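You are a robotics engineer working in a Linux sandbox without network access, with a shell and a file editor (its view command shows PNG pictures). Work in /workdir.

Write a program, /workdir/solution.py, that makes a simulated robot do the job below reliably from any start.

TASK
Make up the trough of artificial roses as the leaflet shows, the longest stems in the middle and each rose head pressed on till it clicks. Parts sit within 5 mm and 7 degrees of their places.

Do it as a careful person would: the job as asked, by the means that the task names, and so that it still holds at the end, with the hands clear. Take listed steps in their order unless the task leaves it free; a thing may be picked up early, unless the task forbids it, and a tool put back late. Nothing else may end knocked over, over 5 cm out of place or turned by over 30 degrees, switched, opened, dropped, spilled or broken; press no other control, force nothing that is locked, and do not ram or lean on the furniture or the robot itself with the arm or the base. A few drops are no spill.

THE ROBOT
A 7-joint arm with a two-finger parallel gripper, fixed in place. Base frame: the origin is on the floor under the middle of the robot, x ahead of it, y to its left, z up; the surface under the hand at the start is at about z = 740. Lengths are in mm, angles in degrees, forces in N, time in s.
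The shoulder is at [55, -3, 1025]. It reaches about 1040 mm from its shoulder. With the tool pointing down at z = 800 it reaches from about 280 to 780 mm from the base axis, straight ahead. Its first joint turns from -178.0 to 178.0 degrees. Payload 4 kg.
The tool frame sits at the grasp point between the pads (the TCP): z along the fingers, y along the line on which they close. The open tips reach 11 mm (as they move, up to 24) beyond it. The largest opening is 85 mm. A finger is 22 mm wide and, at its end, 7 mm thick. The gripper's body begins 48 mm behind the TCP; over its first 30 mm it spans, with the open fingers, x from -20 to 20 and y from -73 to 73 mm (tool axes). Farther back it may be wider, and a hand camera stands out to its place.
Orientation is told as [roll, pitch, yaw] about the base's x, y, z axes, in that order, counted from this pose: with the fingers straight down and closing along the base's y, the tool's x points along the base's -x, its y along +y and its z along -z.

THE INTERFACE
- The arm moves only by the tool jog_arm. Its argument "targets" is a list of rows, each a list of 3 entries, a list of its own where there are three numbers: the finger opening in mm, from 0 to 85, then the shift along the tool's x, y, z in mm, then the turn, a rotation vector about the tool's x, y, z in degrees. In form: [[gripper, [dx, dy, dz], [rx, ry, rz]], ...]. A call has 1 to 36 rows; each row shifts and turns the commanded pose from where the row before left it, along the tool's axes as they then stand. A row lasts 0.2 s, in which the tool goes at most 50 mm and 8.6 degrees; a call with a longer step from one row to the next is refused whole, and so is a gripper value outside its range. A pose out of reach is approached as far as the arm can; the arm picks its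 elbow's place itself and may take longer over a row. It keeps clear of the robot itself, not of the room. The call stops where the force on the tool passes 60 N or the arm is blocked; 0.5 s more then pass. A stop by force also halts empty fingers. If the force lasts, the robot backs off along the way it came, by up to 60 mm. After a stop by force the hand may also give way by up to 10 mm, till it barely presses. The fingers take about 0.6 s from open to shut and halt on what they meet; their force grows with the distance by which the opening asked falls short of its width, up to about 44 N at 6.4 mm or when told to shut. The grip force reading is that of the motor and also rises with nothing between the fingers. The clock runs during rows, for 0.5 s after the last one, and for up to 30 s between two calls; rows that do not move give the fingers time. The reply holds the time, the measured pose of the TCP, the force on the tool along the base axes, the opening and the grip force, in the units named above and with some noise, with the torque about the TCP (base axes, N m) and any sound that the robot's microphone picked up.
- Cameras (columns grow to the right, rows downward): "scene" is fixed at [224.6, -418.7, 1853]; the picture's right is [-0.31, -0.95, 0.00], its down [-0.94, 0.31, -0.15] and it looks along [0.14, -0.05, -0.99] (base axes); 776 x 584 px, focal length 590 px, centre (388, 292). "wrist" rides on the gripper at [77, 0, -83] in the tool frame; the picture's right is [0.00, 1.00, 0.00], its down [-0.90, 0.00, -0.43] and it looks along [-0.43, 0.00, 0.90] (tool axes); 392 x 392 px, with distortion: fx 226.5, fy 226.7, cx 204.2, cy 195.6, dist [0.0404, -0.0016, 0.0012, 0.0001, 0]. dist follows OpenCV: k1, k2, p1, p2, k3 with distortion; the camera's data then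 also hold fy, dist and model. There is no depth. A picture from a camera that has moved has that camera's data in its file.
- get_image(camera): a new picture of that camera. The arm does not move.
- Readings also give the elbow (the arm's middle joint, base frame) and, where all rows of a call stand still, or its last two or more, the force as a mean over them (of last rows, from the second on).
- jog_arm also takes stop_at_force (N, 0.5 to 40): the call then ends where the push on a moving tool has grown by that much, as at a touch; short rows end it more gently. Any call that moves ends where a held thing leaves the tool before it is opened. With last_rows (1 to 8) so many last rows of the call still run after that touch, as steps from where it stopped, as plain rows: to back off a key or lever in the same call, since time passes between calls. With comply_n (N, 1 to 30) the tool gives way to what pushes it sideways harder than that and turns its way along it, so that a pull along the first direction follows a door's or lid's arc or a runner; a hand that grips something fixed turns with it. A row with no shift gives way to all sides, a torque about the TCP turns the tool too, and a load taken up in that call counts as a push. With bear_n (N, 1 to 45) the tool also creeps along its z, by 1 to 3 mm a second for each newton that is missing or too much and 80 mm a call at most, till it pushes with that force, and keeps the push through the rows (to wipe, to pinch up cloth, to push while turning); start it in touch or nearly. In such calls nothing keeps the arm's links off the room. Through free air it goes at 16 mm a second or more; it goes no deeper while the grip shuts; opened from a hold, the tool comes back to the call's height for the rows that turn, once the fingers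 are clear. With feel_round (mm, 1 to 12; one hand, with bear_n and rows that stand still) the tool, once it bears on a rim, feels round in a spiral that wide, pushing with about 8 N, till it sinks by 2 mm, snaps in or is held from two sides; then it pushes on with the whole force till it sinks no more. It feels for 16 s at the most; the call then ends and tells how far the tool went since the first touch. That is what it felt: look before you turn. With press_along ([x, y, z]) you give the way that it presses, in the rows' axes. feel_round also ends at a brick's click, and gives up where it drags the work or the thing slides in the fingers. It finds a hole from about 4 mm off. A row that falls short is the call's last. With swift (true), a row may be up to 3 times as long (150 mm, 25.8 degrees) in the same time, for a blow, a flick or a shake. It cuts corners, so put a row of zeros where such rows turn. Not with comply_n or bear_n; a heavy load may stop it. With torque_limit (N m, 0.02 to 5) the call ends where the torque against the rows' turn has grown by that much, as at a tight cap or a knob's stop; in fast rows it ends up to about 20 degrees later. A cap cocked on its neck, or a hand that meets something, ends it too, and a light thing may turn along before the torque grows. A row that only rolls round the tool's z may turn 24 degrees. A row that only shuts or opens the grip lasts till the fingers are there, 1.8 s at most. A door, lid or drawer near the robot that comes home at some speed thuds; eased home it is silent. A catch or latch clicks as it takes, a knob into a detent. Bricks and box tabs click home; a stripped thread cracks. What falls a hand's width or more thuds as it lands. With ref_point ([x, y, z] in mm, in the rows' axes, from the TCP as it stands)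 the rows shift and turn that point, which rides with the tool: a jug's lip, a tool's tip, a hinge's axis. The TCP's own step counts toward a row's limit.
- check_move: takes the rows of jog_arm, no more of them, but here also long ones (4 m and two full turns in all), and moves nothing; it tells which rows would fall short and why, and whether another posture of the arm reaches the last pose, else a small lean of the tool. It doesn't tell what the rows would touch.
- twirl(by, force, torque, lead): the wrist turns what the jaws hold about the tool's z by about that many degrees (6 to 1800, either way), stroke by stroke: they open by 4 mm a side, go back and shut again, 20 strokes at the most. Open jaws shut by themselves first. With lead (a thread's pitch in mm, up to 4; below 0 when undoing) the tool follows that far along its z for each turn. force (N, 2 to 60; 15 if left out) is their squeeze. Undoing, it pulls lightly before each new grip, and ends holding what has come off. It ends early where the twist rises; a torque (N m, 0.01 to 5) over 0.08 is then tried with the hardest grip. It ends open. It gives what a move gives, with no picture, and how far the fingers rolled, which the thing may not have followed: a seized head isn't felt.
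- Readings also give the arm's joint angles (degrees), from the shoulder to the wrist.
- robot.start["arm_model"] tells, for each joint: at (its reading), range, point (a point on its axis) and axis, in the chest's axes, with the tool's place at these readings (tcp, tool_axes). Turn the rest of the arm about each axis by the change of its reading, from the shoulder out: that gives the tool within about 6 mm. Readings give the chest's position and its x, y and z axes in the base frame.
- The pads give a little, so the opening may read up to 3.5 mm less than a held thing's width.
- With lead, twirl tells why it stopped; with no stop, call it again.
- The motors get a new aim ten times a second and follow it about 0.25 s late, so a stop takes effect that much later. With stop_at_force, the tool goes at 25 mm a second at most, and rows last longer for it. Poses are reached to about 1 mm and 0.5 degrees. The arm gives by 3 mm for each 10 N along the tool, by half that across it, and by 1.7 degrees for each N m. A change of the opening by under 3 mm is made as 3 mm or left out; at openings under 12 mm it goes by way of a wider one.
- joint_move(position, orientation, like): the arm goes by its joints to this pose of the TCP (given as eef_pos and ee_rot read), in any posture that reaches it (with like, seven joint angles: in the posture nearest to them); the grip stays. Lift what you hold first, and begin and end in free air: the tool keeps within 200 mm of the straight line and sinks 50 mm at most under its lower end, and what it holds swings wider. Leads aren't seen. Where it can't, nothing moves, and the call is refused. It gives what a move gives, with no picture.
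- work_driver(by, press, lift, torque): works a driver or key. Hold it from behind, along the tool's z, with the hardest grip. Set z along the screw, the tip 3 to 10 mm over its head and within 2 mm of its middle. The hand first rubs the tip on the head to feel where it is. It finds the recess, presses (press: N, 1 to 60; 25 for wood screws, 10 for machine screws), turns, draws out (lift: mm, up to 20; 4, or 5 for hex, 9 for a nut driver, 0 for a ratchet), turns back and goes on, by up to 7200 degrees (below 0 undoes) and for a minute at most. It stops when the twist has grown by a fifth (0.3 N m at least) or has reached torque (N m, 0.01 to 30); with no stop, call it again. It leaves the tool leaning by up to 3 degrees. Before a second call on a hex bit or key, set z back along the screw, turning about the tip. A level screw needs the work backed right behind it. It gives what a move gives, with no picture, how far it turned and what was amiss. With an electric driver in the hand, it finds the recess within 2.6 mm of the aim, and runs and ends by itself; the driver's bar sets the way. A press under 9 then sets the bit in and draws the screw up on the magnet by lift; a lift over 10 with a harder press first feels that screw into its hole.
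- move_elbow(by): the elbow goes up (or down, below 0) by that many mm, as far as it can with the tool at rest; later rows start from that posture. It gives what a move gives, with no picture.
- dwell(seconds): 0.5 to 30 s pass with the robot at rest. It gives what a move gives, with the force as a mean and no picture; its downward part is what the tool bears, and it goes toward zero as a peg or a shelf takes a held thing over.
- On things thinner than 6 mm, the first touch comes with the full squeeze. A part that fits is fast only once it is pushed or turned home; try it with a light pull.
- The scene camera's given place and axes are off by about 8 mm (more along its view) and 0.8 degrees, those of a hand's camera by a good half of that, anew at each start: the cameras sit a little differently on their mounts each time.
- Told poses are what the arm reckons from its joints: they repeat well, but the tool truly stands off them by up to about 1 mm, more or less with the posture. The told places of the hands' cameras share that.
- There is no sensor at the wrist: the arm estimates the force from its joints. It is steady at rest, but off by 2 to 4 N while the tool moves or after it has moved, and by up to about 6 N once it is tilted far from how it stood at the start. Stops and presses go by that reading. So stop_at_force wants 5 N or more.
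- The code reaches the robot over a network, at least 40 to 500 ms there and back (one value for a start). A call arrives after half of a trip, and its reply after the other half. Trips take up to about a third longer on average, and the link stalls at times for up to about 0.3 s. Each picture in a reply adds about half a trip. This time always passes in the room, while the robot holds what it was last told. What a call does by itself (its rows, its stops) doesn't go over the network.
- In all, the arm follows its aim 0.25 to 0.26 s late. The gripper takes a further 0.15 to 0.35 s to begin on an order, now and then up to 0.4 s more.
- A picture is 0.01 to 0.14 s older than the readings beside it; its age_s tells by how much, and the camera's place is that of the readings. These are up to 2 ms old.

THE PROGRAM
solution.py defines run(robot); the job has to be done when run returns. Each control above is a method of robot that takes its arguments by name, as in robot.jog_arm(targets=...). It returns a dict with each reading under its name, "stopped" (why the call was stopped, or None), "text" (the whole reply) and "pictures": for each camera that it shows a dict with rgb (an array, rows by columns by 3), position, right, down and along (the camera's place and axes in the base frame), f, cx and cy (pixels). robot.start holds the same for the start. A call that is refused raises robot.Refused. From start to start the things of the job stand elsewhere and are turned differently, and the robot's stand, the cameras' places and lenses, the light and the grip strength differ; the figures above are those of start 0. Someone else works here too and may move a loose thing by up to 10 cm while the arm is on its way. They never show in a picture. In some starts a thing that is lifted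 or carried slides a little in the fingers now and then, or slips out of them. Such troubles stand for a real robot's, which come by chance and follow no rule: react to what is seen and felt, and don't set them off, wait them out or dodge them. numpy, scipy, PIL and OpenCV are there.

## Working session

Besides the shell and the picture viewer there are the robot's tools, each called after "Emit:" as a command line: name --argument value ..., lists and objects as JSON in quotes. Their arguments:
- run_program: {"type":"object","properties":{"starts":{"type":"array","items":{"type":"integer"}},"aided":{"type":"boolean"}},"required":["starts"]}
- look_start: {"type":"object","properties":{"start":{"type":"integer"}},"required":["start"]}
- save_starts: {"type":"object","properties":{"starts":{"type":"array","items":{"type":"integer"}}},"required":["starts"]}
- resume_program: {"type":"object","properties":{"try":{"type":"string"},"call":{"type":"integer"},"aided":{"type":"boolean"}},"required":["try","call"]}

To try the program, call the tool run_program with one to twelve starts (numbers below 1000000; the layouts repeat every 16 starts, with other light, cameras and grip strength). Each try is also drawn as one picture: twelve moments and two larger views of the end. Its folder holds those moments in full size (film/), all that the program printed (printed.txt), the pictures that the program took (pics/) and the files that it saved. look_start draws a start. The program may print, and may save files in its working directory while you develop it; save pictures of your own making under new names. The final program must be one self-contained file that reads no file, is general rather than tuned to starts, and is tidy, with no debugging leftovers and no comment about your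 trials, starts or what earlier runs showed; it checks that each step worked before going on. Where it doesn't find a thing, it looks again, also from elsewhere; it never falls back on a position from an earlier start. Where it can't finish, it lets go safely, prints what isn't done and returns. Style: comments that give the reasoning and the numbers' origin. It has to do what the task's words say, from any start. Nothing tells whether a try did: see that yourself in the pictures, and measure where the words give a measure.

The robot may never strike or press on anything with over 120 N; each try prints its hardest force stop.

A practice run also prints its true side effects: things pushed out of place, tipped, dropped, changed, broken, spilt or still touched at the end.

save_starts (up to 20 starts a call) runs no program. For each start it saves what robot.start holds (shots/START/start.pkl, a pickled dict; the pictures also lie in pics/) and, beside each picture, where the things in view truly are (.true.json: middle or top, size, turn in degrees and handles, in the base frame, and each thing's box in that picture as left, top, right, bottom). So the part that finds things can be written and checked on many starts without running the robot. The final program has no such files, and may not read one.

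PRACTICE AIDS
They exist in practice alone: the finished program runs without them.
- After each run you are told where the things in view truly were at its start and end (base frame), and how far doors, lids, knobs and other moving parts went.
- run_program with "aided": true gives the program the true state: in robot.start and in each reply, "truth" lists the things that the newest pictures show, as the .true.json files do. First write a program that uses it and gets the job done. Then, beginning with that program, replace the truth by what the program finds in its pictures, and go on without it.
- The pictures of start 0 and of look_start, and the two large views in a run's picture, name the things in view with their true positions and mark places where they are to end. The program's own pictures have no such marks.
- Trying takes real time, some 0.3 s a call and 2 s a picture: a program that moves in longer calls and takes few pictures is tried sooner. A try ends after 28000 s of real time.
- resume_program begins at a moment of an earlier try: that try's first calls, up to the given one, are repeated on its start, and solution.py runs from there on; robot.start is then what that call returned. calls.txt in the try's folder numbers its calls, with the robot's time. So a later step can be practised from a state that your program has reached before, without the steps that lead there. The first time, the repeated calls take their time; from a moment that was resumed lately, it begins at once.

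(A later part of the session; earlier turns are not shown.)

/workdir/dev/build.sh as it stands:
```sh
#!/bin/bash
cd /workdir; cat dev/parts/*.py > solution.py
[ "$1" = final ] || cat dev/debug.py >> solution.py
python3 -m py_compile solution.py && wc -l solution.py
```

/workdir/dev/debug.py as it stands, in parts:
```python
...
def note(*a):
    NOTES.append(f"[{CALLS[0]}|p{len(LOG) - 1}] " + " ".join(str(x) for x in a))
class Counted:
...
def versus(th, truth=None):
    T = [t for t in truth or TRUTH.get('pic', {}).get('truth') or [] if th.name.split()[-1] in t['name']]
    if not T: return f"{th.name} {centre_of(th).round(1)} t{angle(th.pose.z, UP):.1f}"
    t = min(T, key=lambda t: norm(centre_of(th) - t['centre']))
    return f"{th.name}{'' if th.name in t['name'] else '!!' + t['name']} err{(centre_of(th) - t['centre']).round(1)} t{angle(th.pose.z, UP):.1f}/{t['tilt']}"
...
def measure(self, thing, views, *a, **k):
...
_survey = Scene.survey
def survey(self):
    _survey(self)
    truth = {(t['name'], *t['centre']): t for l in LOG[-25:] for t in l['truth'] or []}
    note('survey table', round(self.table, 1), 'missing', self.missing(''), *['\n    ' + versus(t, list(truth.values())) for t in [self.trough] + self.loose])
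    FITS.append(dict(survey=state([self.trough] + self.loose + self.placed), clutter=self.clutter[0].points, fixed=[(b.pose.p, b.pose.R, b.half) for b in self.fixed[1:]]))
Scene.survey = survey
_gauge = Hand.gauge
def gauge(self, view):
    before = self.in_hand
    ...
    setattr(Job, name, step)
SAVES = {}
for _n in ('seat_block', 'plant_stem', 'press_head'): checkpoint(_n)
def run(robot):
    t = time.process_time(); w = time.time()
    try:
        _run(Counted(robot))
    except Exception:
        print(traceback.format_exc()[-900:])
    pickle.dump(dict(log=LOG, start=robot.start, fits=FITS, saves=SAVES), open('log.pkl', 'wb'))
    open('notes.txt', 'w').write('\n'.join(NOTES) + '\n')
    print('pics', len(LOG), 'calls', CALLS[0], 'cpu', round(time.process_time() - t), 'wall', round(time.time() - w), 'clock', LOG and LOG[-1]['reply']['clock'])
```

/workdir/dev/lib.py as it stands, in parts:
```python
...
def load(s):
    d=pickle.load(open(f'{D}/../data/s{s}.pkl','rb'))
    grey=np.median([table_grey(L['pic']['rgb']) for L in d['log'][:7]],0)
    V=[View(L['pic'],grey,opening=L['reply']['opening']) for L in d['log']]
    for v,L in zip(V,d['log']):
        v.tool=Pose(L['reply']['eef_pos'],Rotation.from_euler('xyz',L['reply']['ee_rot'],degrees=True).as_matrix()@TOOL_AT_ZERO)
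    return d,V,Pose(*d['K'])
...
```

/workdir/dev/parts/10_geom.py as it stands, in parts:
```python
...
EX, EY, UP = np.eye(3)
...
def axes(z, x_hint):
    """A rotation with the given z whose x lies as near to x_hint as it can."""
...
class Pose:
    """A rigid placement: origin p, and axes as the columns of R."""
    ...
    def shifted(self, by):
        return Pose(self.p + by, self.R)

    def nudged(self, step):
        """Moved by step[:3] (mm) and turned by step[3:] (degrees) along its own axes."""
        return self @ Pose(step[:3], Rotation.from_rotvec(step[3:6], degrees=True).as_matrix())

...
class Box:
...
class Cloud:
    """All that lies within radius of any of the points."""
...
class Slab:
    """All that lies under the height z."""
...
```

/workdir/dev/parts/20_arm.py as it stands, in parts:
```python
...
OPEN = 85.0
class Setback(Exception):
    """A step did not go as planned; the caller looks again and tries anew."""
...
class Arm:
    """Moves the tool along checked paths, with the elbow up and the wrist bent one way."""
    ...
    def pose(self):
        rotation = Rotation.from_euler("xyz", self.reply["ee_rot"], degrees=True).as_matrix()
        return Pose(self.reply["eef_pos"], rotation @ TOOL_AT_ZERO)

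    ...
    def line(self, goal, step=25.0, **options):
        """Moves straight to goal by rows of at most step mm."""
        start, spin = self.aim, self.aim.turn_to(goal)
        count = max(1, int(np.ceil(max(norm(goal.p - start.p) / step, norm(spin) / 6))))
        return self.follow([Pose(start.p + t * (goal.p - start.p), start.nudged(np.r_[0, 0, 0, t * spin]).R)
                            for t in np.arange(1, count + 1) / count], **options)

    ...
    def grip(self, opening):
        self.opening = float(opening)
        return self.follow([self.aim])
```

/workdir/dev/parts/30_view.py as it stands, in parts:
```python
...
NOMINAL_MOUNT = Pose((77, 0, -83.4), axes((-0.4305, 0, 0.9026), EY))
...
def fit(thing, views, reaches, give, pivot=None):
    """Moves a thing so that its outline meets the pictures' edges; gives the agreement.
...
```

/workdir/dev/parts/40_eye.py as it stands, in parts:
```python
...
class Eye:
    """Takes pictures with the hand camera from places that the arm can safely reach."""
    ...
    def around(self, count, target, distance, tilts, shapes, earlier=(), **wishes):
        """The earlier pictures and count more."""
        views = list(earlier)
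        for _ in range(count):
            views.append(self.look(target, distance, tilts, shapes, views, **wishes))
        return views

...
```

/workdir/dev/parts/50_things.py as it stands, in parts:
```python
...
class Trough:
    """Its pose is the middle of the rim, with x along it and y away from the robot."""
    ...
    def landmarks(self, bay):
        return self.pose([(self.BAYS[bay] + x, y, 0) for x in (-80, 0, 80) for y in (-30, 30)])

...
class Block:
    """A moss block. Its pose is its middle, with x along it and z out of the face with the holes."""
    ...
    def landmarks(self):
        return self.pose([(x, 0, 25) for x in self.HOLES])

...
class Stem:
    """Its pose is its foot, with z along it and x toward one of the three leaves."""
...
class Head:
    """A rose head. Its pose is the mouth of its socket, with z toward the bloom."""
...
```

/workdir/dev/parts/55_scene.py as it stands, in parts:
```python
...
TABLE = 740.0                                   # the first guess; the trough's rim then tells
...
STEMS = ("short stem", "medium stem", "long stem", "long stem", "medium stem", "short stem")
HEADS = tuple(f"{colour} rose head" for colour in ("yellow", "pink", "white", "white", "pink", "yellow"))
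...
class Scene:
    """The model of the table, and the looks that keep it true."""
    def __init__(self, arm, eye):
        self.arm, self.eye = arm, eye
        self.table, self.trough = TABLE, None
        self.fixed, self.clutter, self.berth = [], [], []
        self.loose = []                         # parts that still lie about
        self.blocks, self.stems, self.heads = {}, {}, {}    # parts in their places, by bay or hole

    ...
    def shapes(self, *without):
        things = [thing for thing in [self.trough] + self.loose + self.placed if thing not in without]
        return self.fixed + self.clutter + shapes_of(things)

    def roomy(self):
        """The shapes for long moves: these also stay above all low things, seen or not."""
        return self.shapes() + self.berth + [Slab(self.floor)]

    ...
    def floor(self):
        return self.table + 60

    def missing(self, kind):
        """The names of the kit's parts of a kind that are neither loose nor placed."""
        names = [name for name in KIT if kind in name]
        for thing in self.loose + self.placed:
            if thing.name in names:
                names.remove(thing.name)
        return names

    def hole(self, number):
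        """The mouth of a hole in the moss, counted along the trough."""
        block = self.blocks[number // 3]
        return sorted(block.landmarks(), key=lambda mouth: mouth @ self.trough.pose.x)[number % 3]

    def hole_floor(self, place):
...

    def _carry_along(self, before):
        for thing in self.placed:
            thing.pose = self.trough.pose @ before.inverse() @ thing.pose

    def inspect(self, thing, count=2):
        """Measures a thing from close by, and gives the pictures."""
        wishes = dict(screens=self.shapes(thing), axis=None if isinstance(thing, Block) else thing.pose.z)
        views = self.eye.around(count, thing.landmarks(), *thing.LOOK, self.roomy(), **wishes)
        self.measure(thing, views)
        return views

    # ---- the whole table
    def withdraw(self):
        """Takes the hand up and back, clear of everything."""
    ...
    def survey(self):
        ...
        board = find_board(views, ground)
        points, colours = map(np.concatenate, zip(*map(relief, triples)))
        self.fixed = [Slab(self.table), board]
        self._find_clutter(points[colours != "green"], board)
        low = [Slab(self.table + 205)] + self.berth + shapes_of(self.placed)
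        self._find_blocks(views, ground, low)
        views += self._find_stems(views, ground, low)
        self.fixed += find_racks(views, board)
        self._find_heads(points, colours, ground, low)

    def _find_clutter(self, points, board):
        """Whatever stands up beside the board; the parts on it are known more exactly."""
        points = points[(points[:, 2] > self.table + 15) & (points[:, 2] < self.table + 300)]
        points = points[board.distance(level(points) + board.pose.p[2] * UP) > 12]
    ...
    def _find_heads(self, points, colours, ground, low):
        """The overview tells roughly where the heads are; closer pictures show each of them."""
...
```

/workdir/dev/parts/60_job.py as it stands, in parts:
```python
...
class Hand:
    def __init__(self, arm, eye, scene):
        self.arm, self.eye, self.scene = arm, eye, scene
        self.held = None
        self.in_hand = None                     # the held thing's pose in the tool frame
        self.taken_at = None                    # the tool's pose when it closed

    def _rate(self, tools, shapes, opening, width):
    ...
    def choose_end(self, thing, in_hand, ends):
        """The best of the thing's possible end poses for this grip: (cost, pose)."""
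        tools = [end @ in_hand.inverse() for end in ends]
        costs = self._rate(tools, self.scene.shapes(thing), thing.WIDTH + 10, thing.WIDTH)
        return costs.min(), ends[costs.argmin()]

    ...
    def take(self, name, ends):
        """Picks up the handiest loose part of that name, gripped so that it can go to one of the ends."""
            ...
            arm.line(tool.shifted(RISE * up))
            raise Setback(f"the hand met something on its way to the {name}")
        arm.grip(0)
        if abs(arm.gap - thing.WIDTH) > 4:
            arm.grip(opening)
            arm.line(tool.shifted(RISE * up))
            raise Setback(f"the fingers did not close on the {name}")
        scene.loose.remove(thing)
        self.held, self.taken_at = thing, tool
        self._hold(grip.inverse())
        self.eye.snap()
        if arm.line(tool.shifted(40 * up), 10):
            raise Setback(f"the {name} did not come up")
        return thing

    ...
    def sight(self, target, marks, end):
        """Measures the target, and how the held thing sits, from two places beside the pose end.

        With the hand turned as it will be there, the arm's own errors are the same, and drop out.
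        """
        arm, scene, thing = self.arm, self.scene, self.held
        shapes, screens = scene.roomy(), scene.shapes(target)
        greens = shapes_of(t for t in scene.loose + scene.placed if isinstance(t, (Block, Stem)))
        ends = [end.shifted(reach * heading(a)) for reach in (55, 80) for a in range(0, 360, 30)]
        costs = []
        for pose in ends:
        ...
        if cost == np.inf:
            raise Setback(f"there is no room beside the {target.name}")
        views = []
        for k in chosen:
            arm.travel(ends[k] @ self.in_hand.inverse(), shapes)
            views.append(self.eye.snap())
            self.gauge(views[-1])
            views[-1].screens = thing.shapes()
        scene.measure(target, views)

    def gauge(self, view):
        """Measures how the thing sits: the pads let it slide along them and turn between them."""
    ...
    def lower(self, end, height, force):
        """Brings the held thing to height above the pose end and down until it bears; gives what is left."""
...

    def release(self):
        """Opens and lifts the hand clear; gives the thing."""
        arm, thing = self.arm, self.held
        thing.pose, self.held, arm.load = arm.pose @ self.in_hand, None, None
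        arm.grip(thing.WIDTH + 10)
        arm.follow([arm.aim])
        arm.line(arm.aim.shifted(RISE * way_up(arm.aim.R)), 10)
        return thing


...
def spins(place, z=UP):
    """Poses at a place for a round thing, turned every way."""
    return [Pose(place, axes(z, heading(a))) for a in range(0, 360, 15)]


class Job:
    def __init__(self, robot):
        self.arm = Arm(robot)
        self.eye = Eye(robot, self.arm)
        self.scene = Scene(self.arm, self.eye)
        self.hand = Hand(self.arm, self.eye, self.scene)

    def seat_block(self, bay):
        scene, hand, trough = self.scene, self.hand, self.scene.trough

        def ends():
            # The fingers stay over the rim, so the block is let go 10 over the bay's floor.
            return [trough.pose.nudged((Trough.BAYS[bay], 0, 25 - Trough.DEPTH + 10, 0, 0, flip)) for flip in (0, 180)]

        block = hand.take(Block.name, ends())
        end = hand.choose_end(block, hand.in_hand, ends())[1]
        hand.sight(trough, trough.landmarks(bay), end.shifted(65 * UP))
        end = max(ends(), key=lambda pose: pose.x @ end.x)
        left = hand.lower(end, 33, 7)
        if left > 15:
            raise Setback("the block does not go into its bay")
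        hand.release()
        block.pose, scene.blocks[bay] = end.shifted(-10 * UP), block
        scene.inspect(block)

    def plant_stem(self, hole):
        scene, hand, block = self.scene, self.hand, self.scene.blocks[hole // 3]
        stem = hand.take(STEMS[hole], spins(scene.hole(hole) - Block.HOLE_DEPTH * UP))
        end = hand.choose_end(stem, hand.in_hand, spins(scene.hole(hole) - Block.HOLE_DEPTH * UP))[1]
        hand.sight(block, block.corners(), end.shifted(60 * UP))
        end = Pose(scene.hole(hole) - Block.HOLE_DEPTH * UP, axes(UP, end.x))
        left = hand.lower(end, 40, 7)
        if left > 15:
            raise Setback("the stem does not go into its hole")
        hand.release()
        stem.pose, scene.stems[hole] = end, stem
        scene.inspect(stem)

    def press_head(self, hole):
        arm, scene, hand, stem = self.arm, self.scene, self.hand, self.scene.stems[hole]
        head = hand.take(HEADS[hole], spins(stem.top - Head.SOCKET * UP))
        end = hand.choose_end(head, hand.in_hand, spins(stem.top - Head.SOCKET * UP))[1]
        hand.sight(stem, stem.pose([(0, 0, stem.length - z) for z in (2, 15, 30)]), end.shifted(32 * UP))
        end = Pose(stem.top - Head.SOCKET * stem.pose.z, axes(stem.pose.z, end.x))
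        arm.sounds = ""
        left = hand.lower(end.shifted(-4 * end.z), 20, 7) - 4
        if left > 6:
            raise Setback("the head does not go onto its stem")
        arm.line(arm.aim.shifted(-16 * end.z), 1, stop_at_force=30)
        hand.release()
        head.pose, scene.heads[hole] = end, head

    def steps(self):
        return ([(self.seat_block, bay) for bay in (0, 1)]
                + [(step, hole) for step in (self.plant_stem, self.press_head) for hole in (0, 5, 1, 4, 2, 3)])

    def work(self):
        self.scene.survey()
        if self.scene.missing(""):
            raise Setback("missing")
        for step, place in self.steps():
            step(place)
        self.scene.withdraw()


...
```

```bash
cd /workdir; for d in runs/014*; do echo $d; cat $d/notes.txt; done
```

```text
runs/014_start1
[44|p16] survey table 739.6 missing [] 
    trough err[ 0.1  0.3 -0.4] t0.0/0 
    moss block err[ 2.2 -1.7 -1.2] t7.0/0 
    moss block err[ 2.5  0.8 -2.8] t2.6/0 
    long stem err[-3.6  2.8  0.2] t0.4/0 
    long stem err[-2.8  2.7  0.2] t0.4/0 
    medium stem err[-2.5  2.7 -0.8] t1.9/2 
    medium stem err[-3.1  3.5 -0.8] t1.7/2 
    short stem err[-2.6  2.9  0.2] t0.1/0 
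    short stem err[-3.5  3.3  0.1] t0.2/0 
    pink rose head err[-0.3 -1.6 -0.4] t0.0/0 
    yellow rose head err[ 1.8 -0.1 -0.4] t0.0/0 
    yellow rose head err[ 0.4  0.2 -0.4] t0.0/0 
    white rose head err[-2.2  4.4 -0.4] t0.0/0 
    pink rose head err[ 0.6  1.1 -0.4] t0.0/0 
    white rose head err[ 6.2 -0.6 -0.4] t0.0/0
[44|p16] ===== seat_block 0 clock 56.1
[44|p16] grip moss block 32 (array([ 0.,  0., 29.]), 0) (0, 60) 0.3s
[44|p16] grip moss block 27 (array([ 0.,  0., 29.]), 0) (0, 72) 0.2s
[50|p18] measure 1 [17, 18] moss block err[-1.  -0.2 -0. ] t0.6/0 q0.89 moved 4.6
[50|p18] grip moss block 20 (array([ 0.,  0., 29.]), 0) (0, 72) 0.2s
[54|p19] measure 2 [17, 18, 19, 19, 19] moss block err[-0.6  0.1  0.1] t0.2/0 q0.92 moved 0.5
[62|p21] gauge 3 moss block err[-0.   0.5 -0.6] t0.7/0 q0.78 tip moved [-0.1  0.1  1.1] [ 0.  -0.6  0.2]
[64|p22] gauge 4 moss block err[-0.2  0.8 -0.1] t0.2/1 q0.97 tip moved [-0.  -0.2  0.2] [ 0.  -0.1 -0.3]
[64|p22] measure 5 [21, 22] trough err[-0.4  0.5  0.4] t0.0/0 q0.78 moved 0.9
[70|p22] lower left 0.0 force [3.6 1.6 3.9]
[78|p24] measure 6 [23, 24] moss block err[ 3.  -1.9 -4.2] t10.3/0 q0.77 moved 7.1
[78|p24] ===== seat_block 1 clock 106.7
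[78|p24] grip moss block 32 (array([ 0.,  0., 29.]), 0) (0, 60) 0.2s
[83|p26] measure 7 [25, 26] moss block err[-0.3 -0.6  0.3] t2.1/0 q0.71 moved 3.2
[83|p26] grip moss block 23 (array([ 0.,  0., 29.]), 0) (0, 72) 0.2s
[87|p27] measure 8 [25, 26, 27, 27, 27] moss block err[ 0.4 -0.2 -0.1] t1.4/0 q0.84 moved 0.9
[95|p29] gauge 9 moss block err[ 0.   0.3 -1.2] t0.5/1 q0.86 tip moved [-0.4 -0.3  0.9] [ 0.  -0.4 -0. ]
[98|p30] gauge 10 moss block err[ 0.1  0.2 -0.9] t0.3/1 q0.90 tip moved [ 0.1  0.5 -0. ] [-0.2  0.1  0.1]
[98|p30] measure 11 [29, 30] trough err[0.1 0.7 0.4] t0.0/0 q0.81 moved 0.6
[104|p30] lower left 0.2 force [ 0.3 -0.3  3.1]
[115|p32] measure 12 [31, 32] moss block err[ 2.2 -1.1 -2. ] t7.2/0 q0.69 moved 4.2
[115|p32] ===== plant_stem 0 clock 150.0
[115|p32] grip short stem 0 (array([  0.,   0., 111.]), 15) (0, 34) 0.0s
[115|p32] grip short stem 0 (array([  0.,   0., 111.]), 15) (0, 34) 0.0s
[119|p34] measure 13 [33, 34] short stem err[-4.   2.9  0.3] t0.5/0 q0.93 moved 0.7
[119|p34] grip short stem 0 (array([  0.,   0., 111.]), 15) (0, 34) 0.0s
[123|p35] measure 14 [33, 34, 35, 35, 35] short stem err[-4.1  3.2  0.4] t1.1/0 q0.86 moved 0.7
[131|p37] gauge 15 short stem err[ 0.4 -3.9  2.9] t1.3/1 q0.85 tip moved [-0.2 -0.4 -3.3] [ 0.2  1.2 -0. ]
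[133|p38] gauge 16 short stem err[-0.3 -5.2  3. ] t0.7/2 q0.64 tip moved [ 0.   0.6 -0.1] [-0.2  0.4  0.1]
[133|p38] measure 17 [37, 38] moss block err[-1.7  0.4 -3.2] t3.7/0 q0.81 moved 5.6
[138|p38] jog_arm stopped in row 14: the force on the tool changed by as much as was asked; the commanded pose now lies on the row's line, as far along as the tool got [ 0. -0.  4.] [544.0, -288.5, 883.9] 6.8 []
[138|p38] lower left 6.4 force [ 0.3 -0.4  4.2]
[146|p40] measure 18 [39, 40] short stem err[ 1.  -2.8 -2.7] t0.4/0 q0.72 moved 1.3
[146|p40] ===== plant_stem 5 clock 195.9
[146|p40] grip short stem 0 (array([  0.,   0., 111.]), 15) (0, 34) 0.0s
[153|p42] measure 19 [41, 42] short stem err[-3.8  2.6  0.2] t0.5/0 q0.82 moved 0.4
[153|p42] grip short stem 0 (array([  0.,   0., 111.]), 15) (0, 34) 0.0s
[158|p43] measure 20 [41, 42, 43, 43, 43] short stem err[-4.1  2.7  0.4] t0.9/0 q0.85 moved 1.0
[167|p45] gauge 21 short stem err[-4.7 -0.6  0.1] t0.6/1 q0.65 tip moved [0.1 0.1 2.5] [-0.  -0.5  0. ]
[169|p46] gauge 22 short stem err[-5.5 -0.4  0.5] t0.4/0 q0.65 tip moved [-0.  -0.7  0.1] [ 0.2  0.  -0.1]
[169|p46] measure 23 [45, 46] moss block err[-0.9  0.4 -2.4] t0.9/0 q0.63 moved 3.4
[175|p46] jog_arm stopped in row 14: the force on the tool changed by as much as was asked; the commanded pose now lies on the row's line, as far along as the tool got [2. 0. 4.] [358.1, -471.2, 886.6] 6.8 []
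[175|p46] lower left 3.0 force [1.6 0.1 3.5]
[183|p48] measure 24 [47, 48] short stem err[-4.4  0.3 -2.4] t0.8/0 q0.64 moved 1.8
[183|p48] ===== plant_stem 1 clock 246.6
[183|p48] grip medium stem 0 (array([  0.,   0., 141.]), 15) (0, 34) 0.0s
[183|p48] grip medium stem 0 (array([  0.,   0., 141.]), 15) (0, 34) 0.0s
[190|p50] measure 25 [49, 50] medium stem err[-2.7  2.5 -0.7] t2.0/2 q0.92 moved 0.5
[190|p50] grip medium stem 0 (array([  0.,   0., 141.]), 15) (0, 34) 0.0s
[195|p51] measure 26 [49, 50, 51, 51, 51] medium stem err[-3.   2.7 -0.5] t2.8/2 q0.83 moved 0.8
[202|p53] gauge 27 medium stem err[-5.9 -0.8  0.9] t0.5/1 q1.00 tip moved [-2.1 -0.1 -0.3] [ 0.1 -0.4 -0. ]
[204|p54] gauge 28 medium stem err[-5.8 -0.2  0.6] t0.4/1 q1.04 tip moved [ 0.  -0.2  0.4] [ 0.   0.2 -0. ]
[204|p54] measure 29 [53, 54] moss block err[-4.2  1.3 -6.4] t7.0/0 q0.60 moved 4.8
[209|p54] jog_arm stopped in row 14: the force on the tool changed by as much as was asked; the commanded pose now lies on the row's line, as far along as the tool got [ 1. -1.  4.] [505.4, -327.0, 913.8] 6.8 []
[209|p54] lower left 6.9 force [ 1.  -1.   3.7]
[220|p56] measure 30 [55, 56] medium stem err[-5.1 -0.5 -6.1] t0.2/0 q0.95 moved 1.3
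[220|p56] ===== plant_stem 4 clock 306.3
[220|p56] grip medium stem 0 (array([  0.,   0., 141.]), 15) (0, 34) 0.0s
[227|p58] measure 31 [57, 58] medium stem err[-3.5  3.  -0.7] t1.9/2 q0.90 moved 0.9
[227|p58] grip medium stem 0 (array([  0.,   0., 141.]), 15) (0, 34) 0.0s
[233|p59] measure 32 [57, 58, 59, 59, 59] medium stem err[-3.2  2.6 -0.5] t2.6/2 q0.80 moved 1.5
[241|p61] gauge 33 medium stem err[ 1.8 -2.8 -0. ] t0.4/0 q0.92 tip moved [-0.2 -0.1  0.4] [-0.   0.2  0. ]
[244|p62] gauge 34 medium stem err[ 0.9 -3.6 -0.8] t0.2/0 q0.79 tip moved [-0.2  0.2  0.6] [-0.   0.2  0. ]
[244|p62] measure 35 [61, 62] moss block err[-3.3  0.9 -5.2] t7.0/0 q0.77 moved 4.4
[250|p62] jog_arm stopped in row 14: the force on the tool changed by as much as was asked; the commanded pose now lies on the row's line, as far along as the tool got [ 1. -3.  3.] [395.3, -435.4, 914.5] 6.8 []
[250|p62] lower left 5.0 force [ 0.8 -2.8  3.4]
[258|p64] measure 36 [63, 64] medium stem err[ 1.5 -4.1 -4.8] t0.7/0 q0.80 moved 0.2
[258|p64] ===== plant_stem 2 clock 368.3
[258|p64] grip long stem 0 (array([  0.,   0., 171.]), 15) (0, 34) 0.0s
[258|p64] grip long stem 0 (array([  0.,   0., 171.]), 15) (0, 34) 0.0s
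[263|p66] measure 37 [65, 66] long stem err[-3.8  2.5  0.3] t0.2/0 q0.97 moved 0.6
[263|p66] grip long stem 0 (array([  0.,   0., 171.]), 15) (0, 34) 0.0s
[266|p67] measure 38 [65, 66, 67, 67, 67] long stem err[-3.9  2.5  0.3] t0.2/0 q0.95 moved 0.2
[273|p69] gauge 39 long stem err[-0.3  3.2  0.5] t0.7/0 q0.88 tip moved [-0.5 -0.2 -0.4] [ 0.   0.5 -0. ]
[275|p70] gauge 40 long stem err[-1.   3.6  0.2] t0.3/1 q0.96 tip moved [-0.5  0.1  0.4] [ 0.  -0.1 -0. ]
[275|p70] measure 41 [69, 70] moss block err[-3.2  1.4 -7.1] t5.8/0 q0.71 moved 1.3
[280|p70] jog_arm stopped in row 14: the force on the tool changed by as much as was asked; the commanded pose now lies on the row's line, as far along as the tool got [2. 0. 3.] [469.5, -362.4, 944.0] 6.8 []
[280|p70] lower left 7.6 force [1.6 0.2 3. ]
[287|p72] measure 42 [71, 72] long stem err[ 1.   3.7 -6.8] t0.5/0 q0.99 moved 1.0
[287|p72] ===== plant_stem 3 clock 412.6
[287|p72] grip long stem 0 (array([  0.,   0., 171.]), 15) (0, 34) 0.0s
[293|p74] measure 43 [73, 74] long stem err[-3.2  2.   0.3] t0.1/0 q0.94 moved 0.2
[293|p74] grip long stem 0 (array([  0.,   0., 171.]), 15) (0, 34) 0.0s
[299|p75] measure 44 [73, 74, 75, 75, 75] long stem err[-3.3  2.4  0.5] t0.2/0 q0.88 moved 0.3
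[306|p77] gauge 45 long stem err[ 0.6 -3.8  0.2] t0.5/0 q0.73 tip moved [ 0.  -0.1 -0.8] [-0.1  0.4  0. ]
[308|p78] gauge 46 long stem err[-0.3 -3.6 -0.6] t0.5/0 q0.89 tip moved [-0.2  0.4  0.8] [-0.1  0.4  0. ]
[308|p78] measure 47 [77, 78] moss block err[-7.7 -4.8 -6.6] t4.1/0 q0.68 moved 8.2
[313|p78] jog_arm stopped in row 4: the force on the tool changed by as much as was asked; the commanded pose now lies on the row's line, as far along as the tool got [ 1. -0.  2.] [426.8, -405.6, 977.2] 6.8 []
[313|p78] lower left 39.4 force [ 1.4 -0.4  2.5]
runs/014_start8
[55|p19] survey table 739.4 missing [] 
    trough err[-0.8  0.7 -0.6] t0.0/0 
    moss block err[-0.9  0.6 -0.1] t2.4/0 
    moss block err[-0.3 -0.3 -1. ] t2.5/0 
    long stem err[-3.4  2.3 -1. ] t1.8/2 
    long stem err[-1.5 -0.2 -3.7] t101.8/101 
    medium stem err[-2.6 -1.3 -2.3] t74.0/74 
    medium stem err[-3.4  3.3 -1. ] t1.6/2 
    short stem err[-4.   3.9 -0.1] t0.3/0 
    short stem err[-4.2  3.6 -0.1] t0.3/0 
    pink rose head err[-1.1 -1.4 -0.6] t0.0/0 
    pink rose head err[ 0.  -1.4 -0.6] t0.0/0 
    yellow rose head err[-0.2 -2.4 -0.6] t0.0/0 
    white rose head err[ 0.9 -6.6 -0.6] t0.0/0 
    yellow rose head err[-1.7 -1.6 -0.6] t0.0/0 
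    white rose head err[ 8.4 -4.9 -0.6] t0.0/0
[55|p19] ===== seat_block 0 clock 76.0
[55|p19] grip moss block 20 (array([ 0.,  0., 29.]), 0) (0, 72) 0.2s
[55|p19] grip moss block 31 (array([15.,  0., 29.]), 0) (0, 72) 0.2s
[60|p21] measure 1 [20, 21] moss block err[-0.7 -1.   0. ] t1.2/0 q0.89 moved 1.6
[60|p21] grip moss block 20 (array([ 0.,  0., 29.]), 0) (0, 72) 0.2s
[63|p22] measure 2 [20, 21, 22, 22, 22] moss block err[-1.2 -1.4 -0.1] t0.9/0 q0.92 moved 0.7
```

```bash
cd /workdir; python3 - <<'E'
p='dev/parts/60_job.py'; s=open(p).read()
s=s[:s.index('class Job:')]+'''class Job:
    def __init__(self, robot):
        self.arm = Arm(robot)
        self.eye = Eye(robot, self.arm)
        self.scene = Scene(self.arm, self.eye)
        self.hand = Hand(self.arm, self.eye, self.scene)

    def seat_block(self, bay):
        scene, hand, trough = self.scene, self.hand, self.scene.trough

        def ends():
            # The fingers stay over the rim, so the block is let go 10 over the bay's floor.
            return [trough.pose.nudged((Trough.BAYS[bay], 0, 25 - Trough.DEPTH + 10, 0, 0, flip)) for flip in (0, 180)]

        block = hand.take(Block.name, ends())
        for _ in range(3):
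            end = hand.choose_end(block, hand.in_hand, ends())[1]
            scene.measure(trough, hand.sight(trough, trough.landmarks(bay), end.shifted(65 * UP)))
            end = max(ends(), key=lambda pose: pose.x @ end.x)
            if hand.lower(end, 33, 7) < 15:
                break
            hand.back_off(30)
        else:
            raise Setback("the block does not go into its bay")
        hand.release()
        block.pose, scene.blocks[bay] = end.shifted(-10 * UP), block
        views = self.eye.around(1, block.landmarks(), 230, (35, 45), scene.roomy(), axis=block.pose.x)
        scene.measure(trough, views)
        scene.confirm(block, views)

    def plant_stem(self, hole):
        scene, hand, trough = self.scene, self.hand, self.scene.trough
        stem = hand.take(STEMS[hole], spins(scene.hole(hole)))
        for _ in range(3):
            end = hand.choose_end(stem, hand.in_hand, spins(scene.hole(hole)))[1]
            scene.measure(trough, hand.sight(trough, trough.landmarks(hole // 3), end.shifted(60 * UP)))
            end = Pose(scene.hole(hole), axes(UP, end.x))
            if hand.lower(end, 40, 7) < 15:
                break
            hand.back_off(30)
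        else:
            raise Setback("the stem does not go into its hole")
        hand.release()
        stem.pose, scene.stems[hole] = end, stem
        scene.inspect(stem)

    def press_head(self, hole):
        arm, scene, hand, stem = self.arm, self.scene, self.hand, self.scene.stems[hole]
        head = hand.take(HEADS[hole], spins(stem.top - Head.SOCKET * UP))
        for _ in range(3):
            end = hand.choose_end(head, hand.in_hand, spins(stem.top - Head.SOCKET * UP))[1]
            views = hand.sight(stem, stem.pose([(0, 0, stem.length - z) for z in (2, 15, 30)]), end.shifted(32 * UP))
            scene.measure(stem, views)
            end = Pose(stem.top - Head.SOCKET * stem.pose.z, axes(stem.pose.z, end.x))
            arm.sounds = ""
            if hand.lower(end.shifted(-4 * end.z), 20, 7) < 10:
                break
            hand.back_off(20)
        else:
            raise Setback("the head does not go onto its stem")
        arm.line(arm.aim.shifted(-16 * end.z), 1, stop_at_force=30)
        hand.release()
        head.pose, scene.heads[hole] = end, head

    def steps(self):
        return ([(self.seat_block, bay) for bay in (0, 1)]
                + [(step, hole) for step in (self.plant_stem, self.press_head) for hole in (0, 5, 1, 4, 2, 3)])

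    def work(self):
        steps, setbacks = self.steps(), 0
        while steps and setbacks < 4:
            try:
                if not self.scene.known:
                    self.scene.survey()
                step, place = steps[0]
                step(place)
                steps, setbacks = steps[1:], 0
            except Setback as setback:
                print(f"Looking again, as {setback}.")
                setbacks, self.scene.known = setbacks + 1, False
                self.hand.put_back()
        self.scene.withdraw()


def run(robot):
    Job(robot).work()
'''
s=s.replace('''        self.taken_at = None                    # the tool's pose when it closed
''','''        self.origin = None                      # where it was before
''').replace("self.held, self.taken_at = thing, tool","self.held, self.origin = thing, thing.pose")
s=s.replace('''        """Measures the target, and how the held thing sits, from two places beside the pose end.
''','''        """Two pictures of the target's marks from beside the pose end, which also gauge the held thing.
''').replace('''        scene.measure(target, views)

    def gauge''','''        return views

    def gauge''')
s=s.replace('''    def release(self):''','''    def back_off(self, height):
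        self.arm.line(self.arm.aim.shifted(height * UP), 10)

    def put_back(self):
        """Sets down what is still held, where it came from."""
        if self.held and abs(self.arm.gap - self.held.WIDTH) < 4:
            self.lower(self.origin, 35, 7)
            self.release()
        self.held = self.arm.load = None
        self.arm.grip(OPEN)

    def release(self):''')
open(p,'w').write(s)

p='dev/parts/55_scene.py'; s=open(p).read()
s=s.replace('''        self.table, self.trough = TABLE, None
''','''        self.table, self.trough, self.known = TABLE, None, False
''')
s=s.replace('''        """The mouth of a hole in the moss, counted along the trough."""
        block = self.blocks[number // 3]
        return sorted(block.landmarks(), key=lambda mouth: mouth @ self.trough.pose.x)[number % 3]
''','''        """The bottom of a hole in the moss, counted along the trough."""
        return self.trough.pose((Trough.BAYS[number // 3] + Block.HOLES[number % 3], 0, 50 - Trough.DEPTH - Block.HOLE_DEPTH))
''')
s=s.replace('''    def _carry_along(''','''    def confirm(self, thing, views):
        """Checks that the pictures show a thing within a millimetre or two of its pose."""
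        trial = copy.copy(thing)
        trial.screens = self.shapes(thing)
        agreed = fit(trial, views, (3, 3, 2), (1, 1, 1, 0.5, 0.5, 0.5))
        return agreed

    def _carry_along(''')
s=s.replace('''        self._find_heads(points, colours, ground, low)
''','''        self._find_heads(points, colours, ground, low)
        if self.missing(""):
            raise Setback(f"the pictures lack: {', '.join(self.missing(''))}")
        self.known = True
''')
open(p,'w').write(s)

p='dev/debug.py'; s=open(p).read()
s=s.replace('''    _survey(self)
    truth''','''    try:
        _survey(self)
    finally:
        surveyed(self)
def surveyed(self):
    if not self.clutter: return
    truth''')
s=s.replace('''SAVES = {}''','''_confirm = Scene.confirm
def confirm(self, thing, views, *a, **k):
    q = _confirm(self, thing, views, *a, **k); note('confirm', [v.n for v in views], versus(thing), q); return q
Scene.confirm = confirm
_print = print
def print(*a):
    note('PRINT', *a); _print(*a)
def thing_of(s):
    k, p, R, x = s; P = Pose(p, R)
    return Trough(P) if k == 'Trough' else Block(P) if k == 'Block' else Stem(P, x) if k == 'Stem' else Head(P, x)
def resumed(robot):
    name, call = open('/workdir/dev/resume.txt').read().split()
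    old = pickle.load(open(f'/workdir/runs/{name}/log.pkl', 'rb')); S = old['saves'][int(call)]
    robot.start = {**old['start'], **robot.start, 'arm_model': old['start']['arm_model']}; CALLS[0] = int(call)
    job = Job(robot); sc = job.scene
    job.eye.fix, job.eye.grey = Pose(*S['fix']), S['grey']; job.arm.mount = NOMINAL_MOUNT @ job.eye.fix; job.arm.opening = S['opening']
    sc.table, sc.trough, sc.loose, sc.known = S['table'], thing_of(S['trough'][0]), [thing_of(x) for x in S['loose']], True
    sc.blocks, sc.stems, sc.heads = [{k: thing_of(v) for k, v in d.items()} for d in S['placed']]
    sc.clutter, sc.berth = [Cloud(S['clutter'], 4)], [Cloud(S['berth'], 20)]
    sc.fixed = [Slab(sc.table)] + [Box(Pose(p, R), 2 * h) for p, R, h in S['fixed']]
    steps = job.steps(); k = [(f.__name__, n) for f, n in steps].index(S['step'])
    job.steps = lambda: steps[k:k + int(os.environ.get('N', 99))]
    if os.path.exists('/workdir/dev/trial.py'):
        exec(open('/workdir/dev/trial.py').read(), globals() | dict(job=job))
    else:
        job.work()
SAVES = {}''')
s=s.replace('''        _run(Counted(robot))
''','''        robot = Counted(robot)
        resumed(robot) if robot.start['clock'] > 0 else _run(robot)
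''')
open(p,'w').write(s)
E
dev/build.sh
```

```text
1897 solution.py
```

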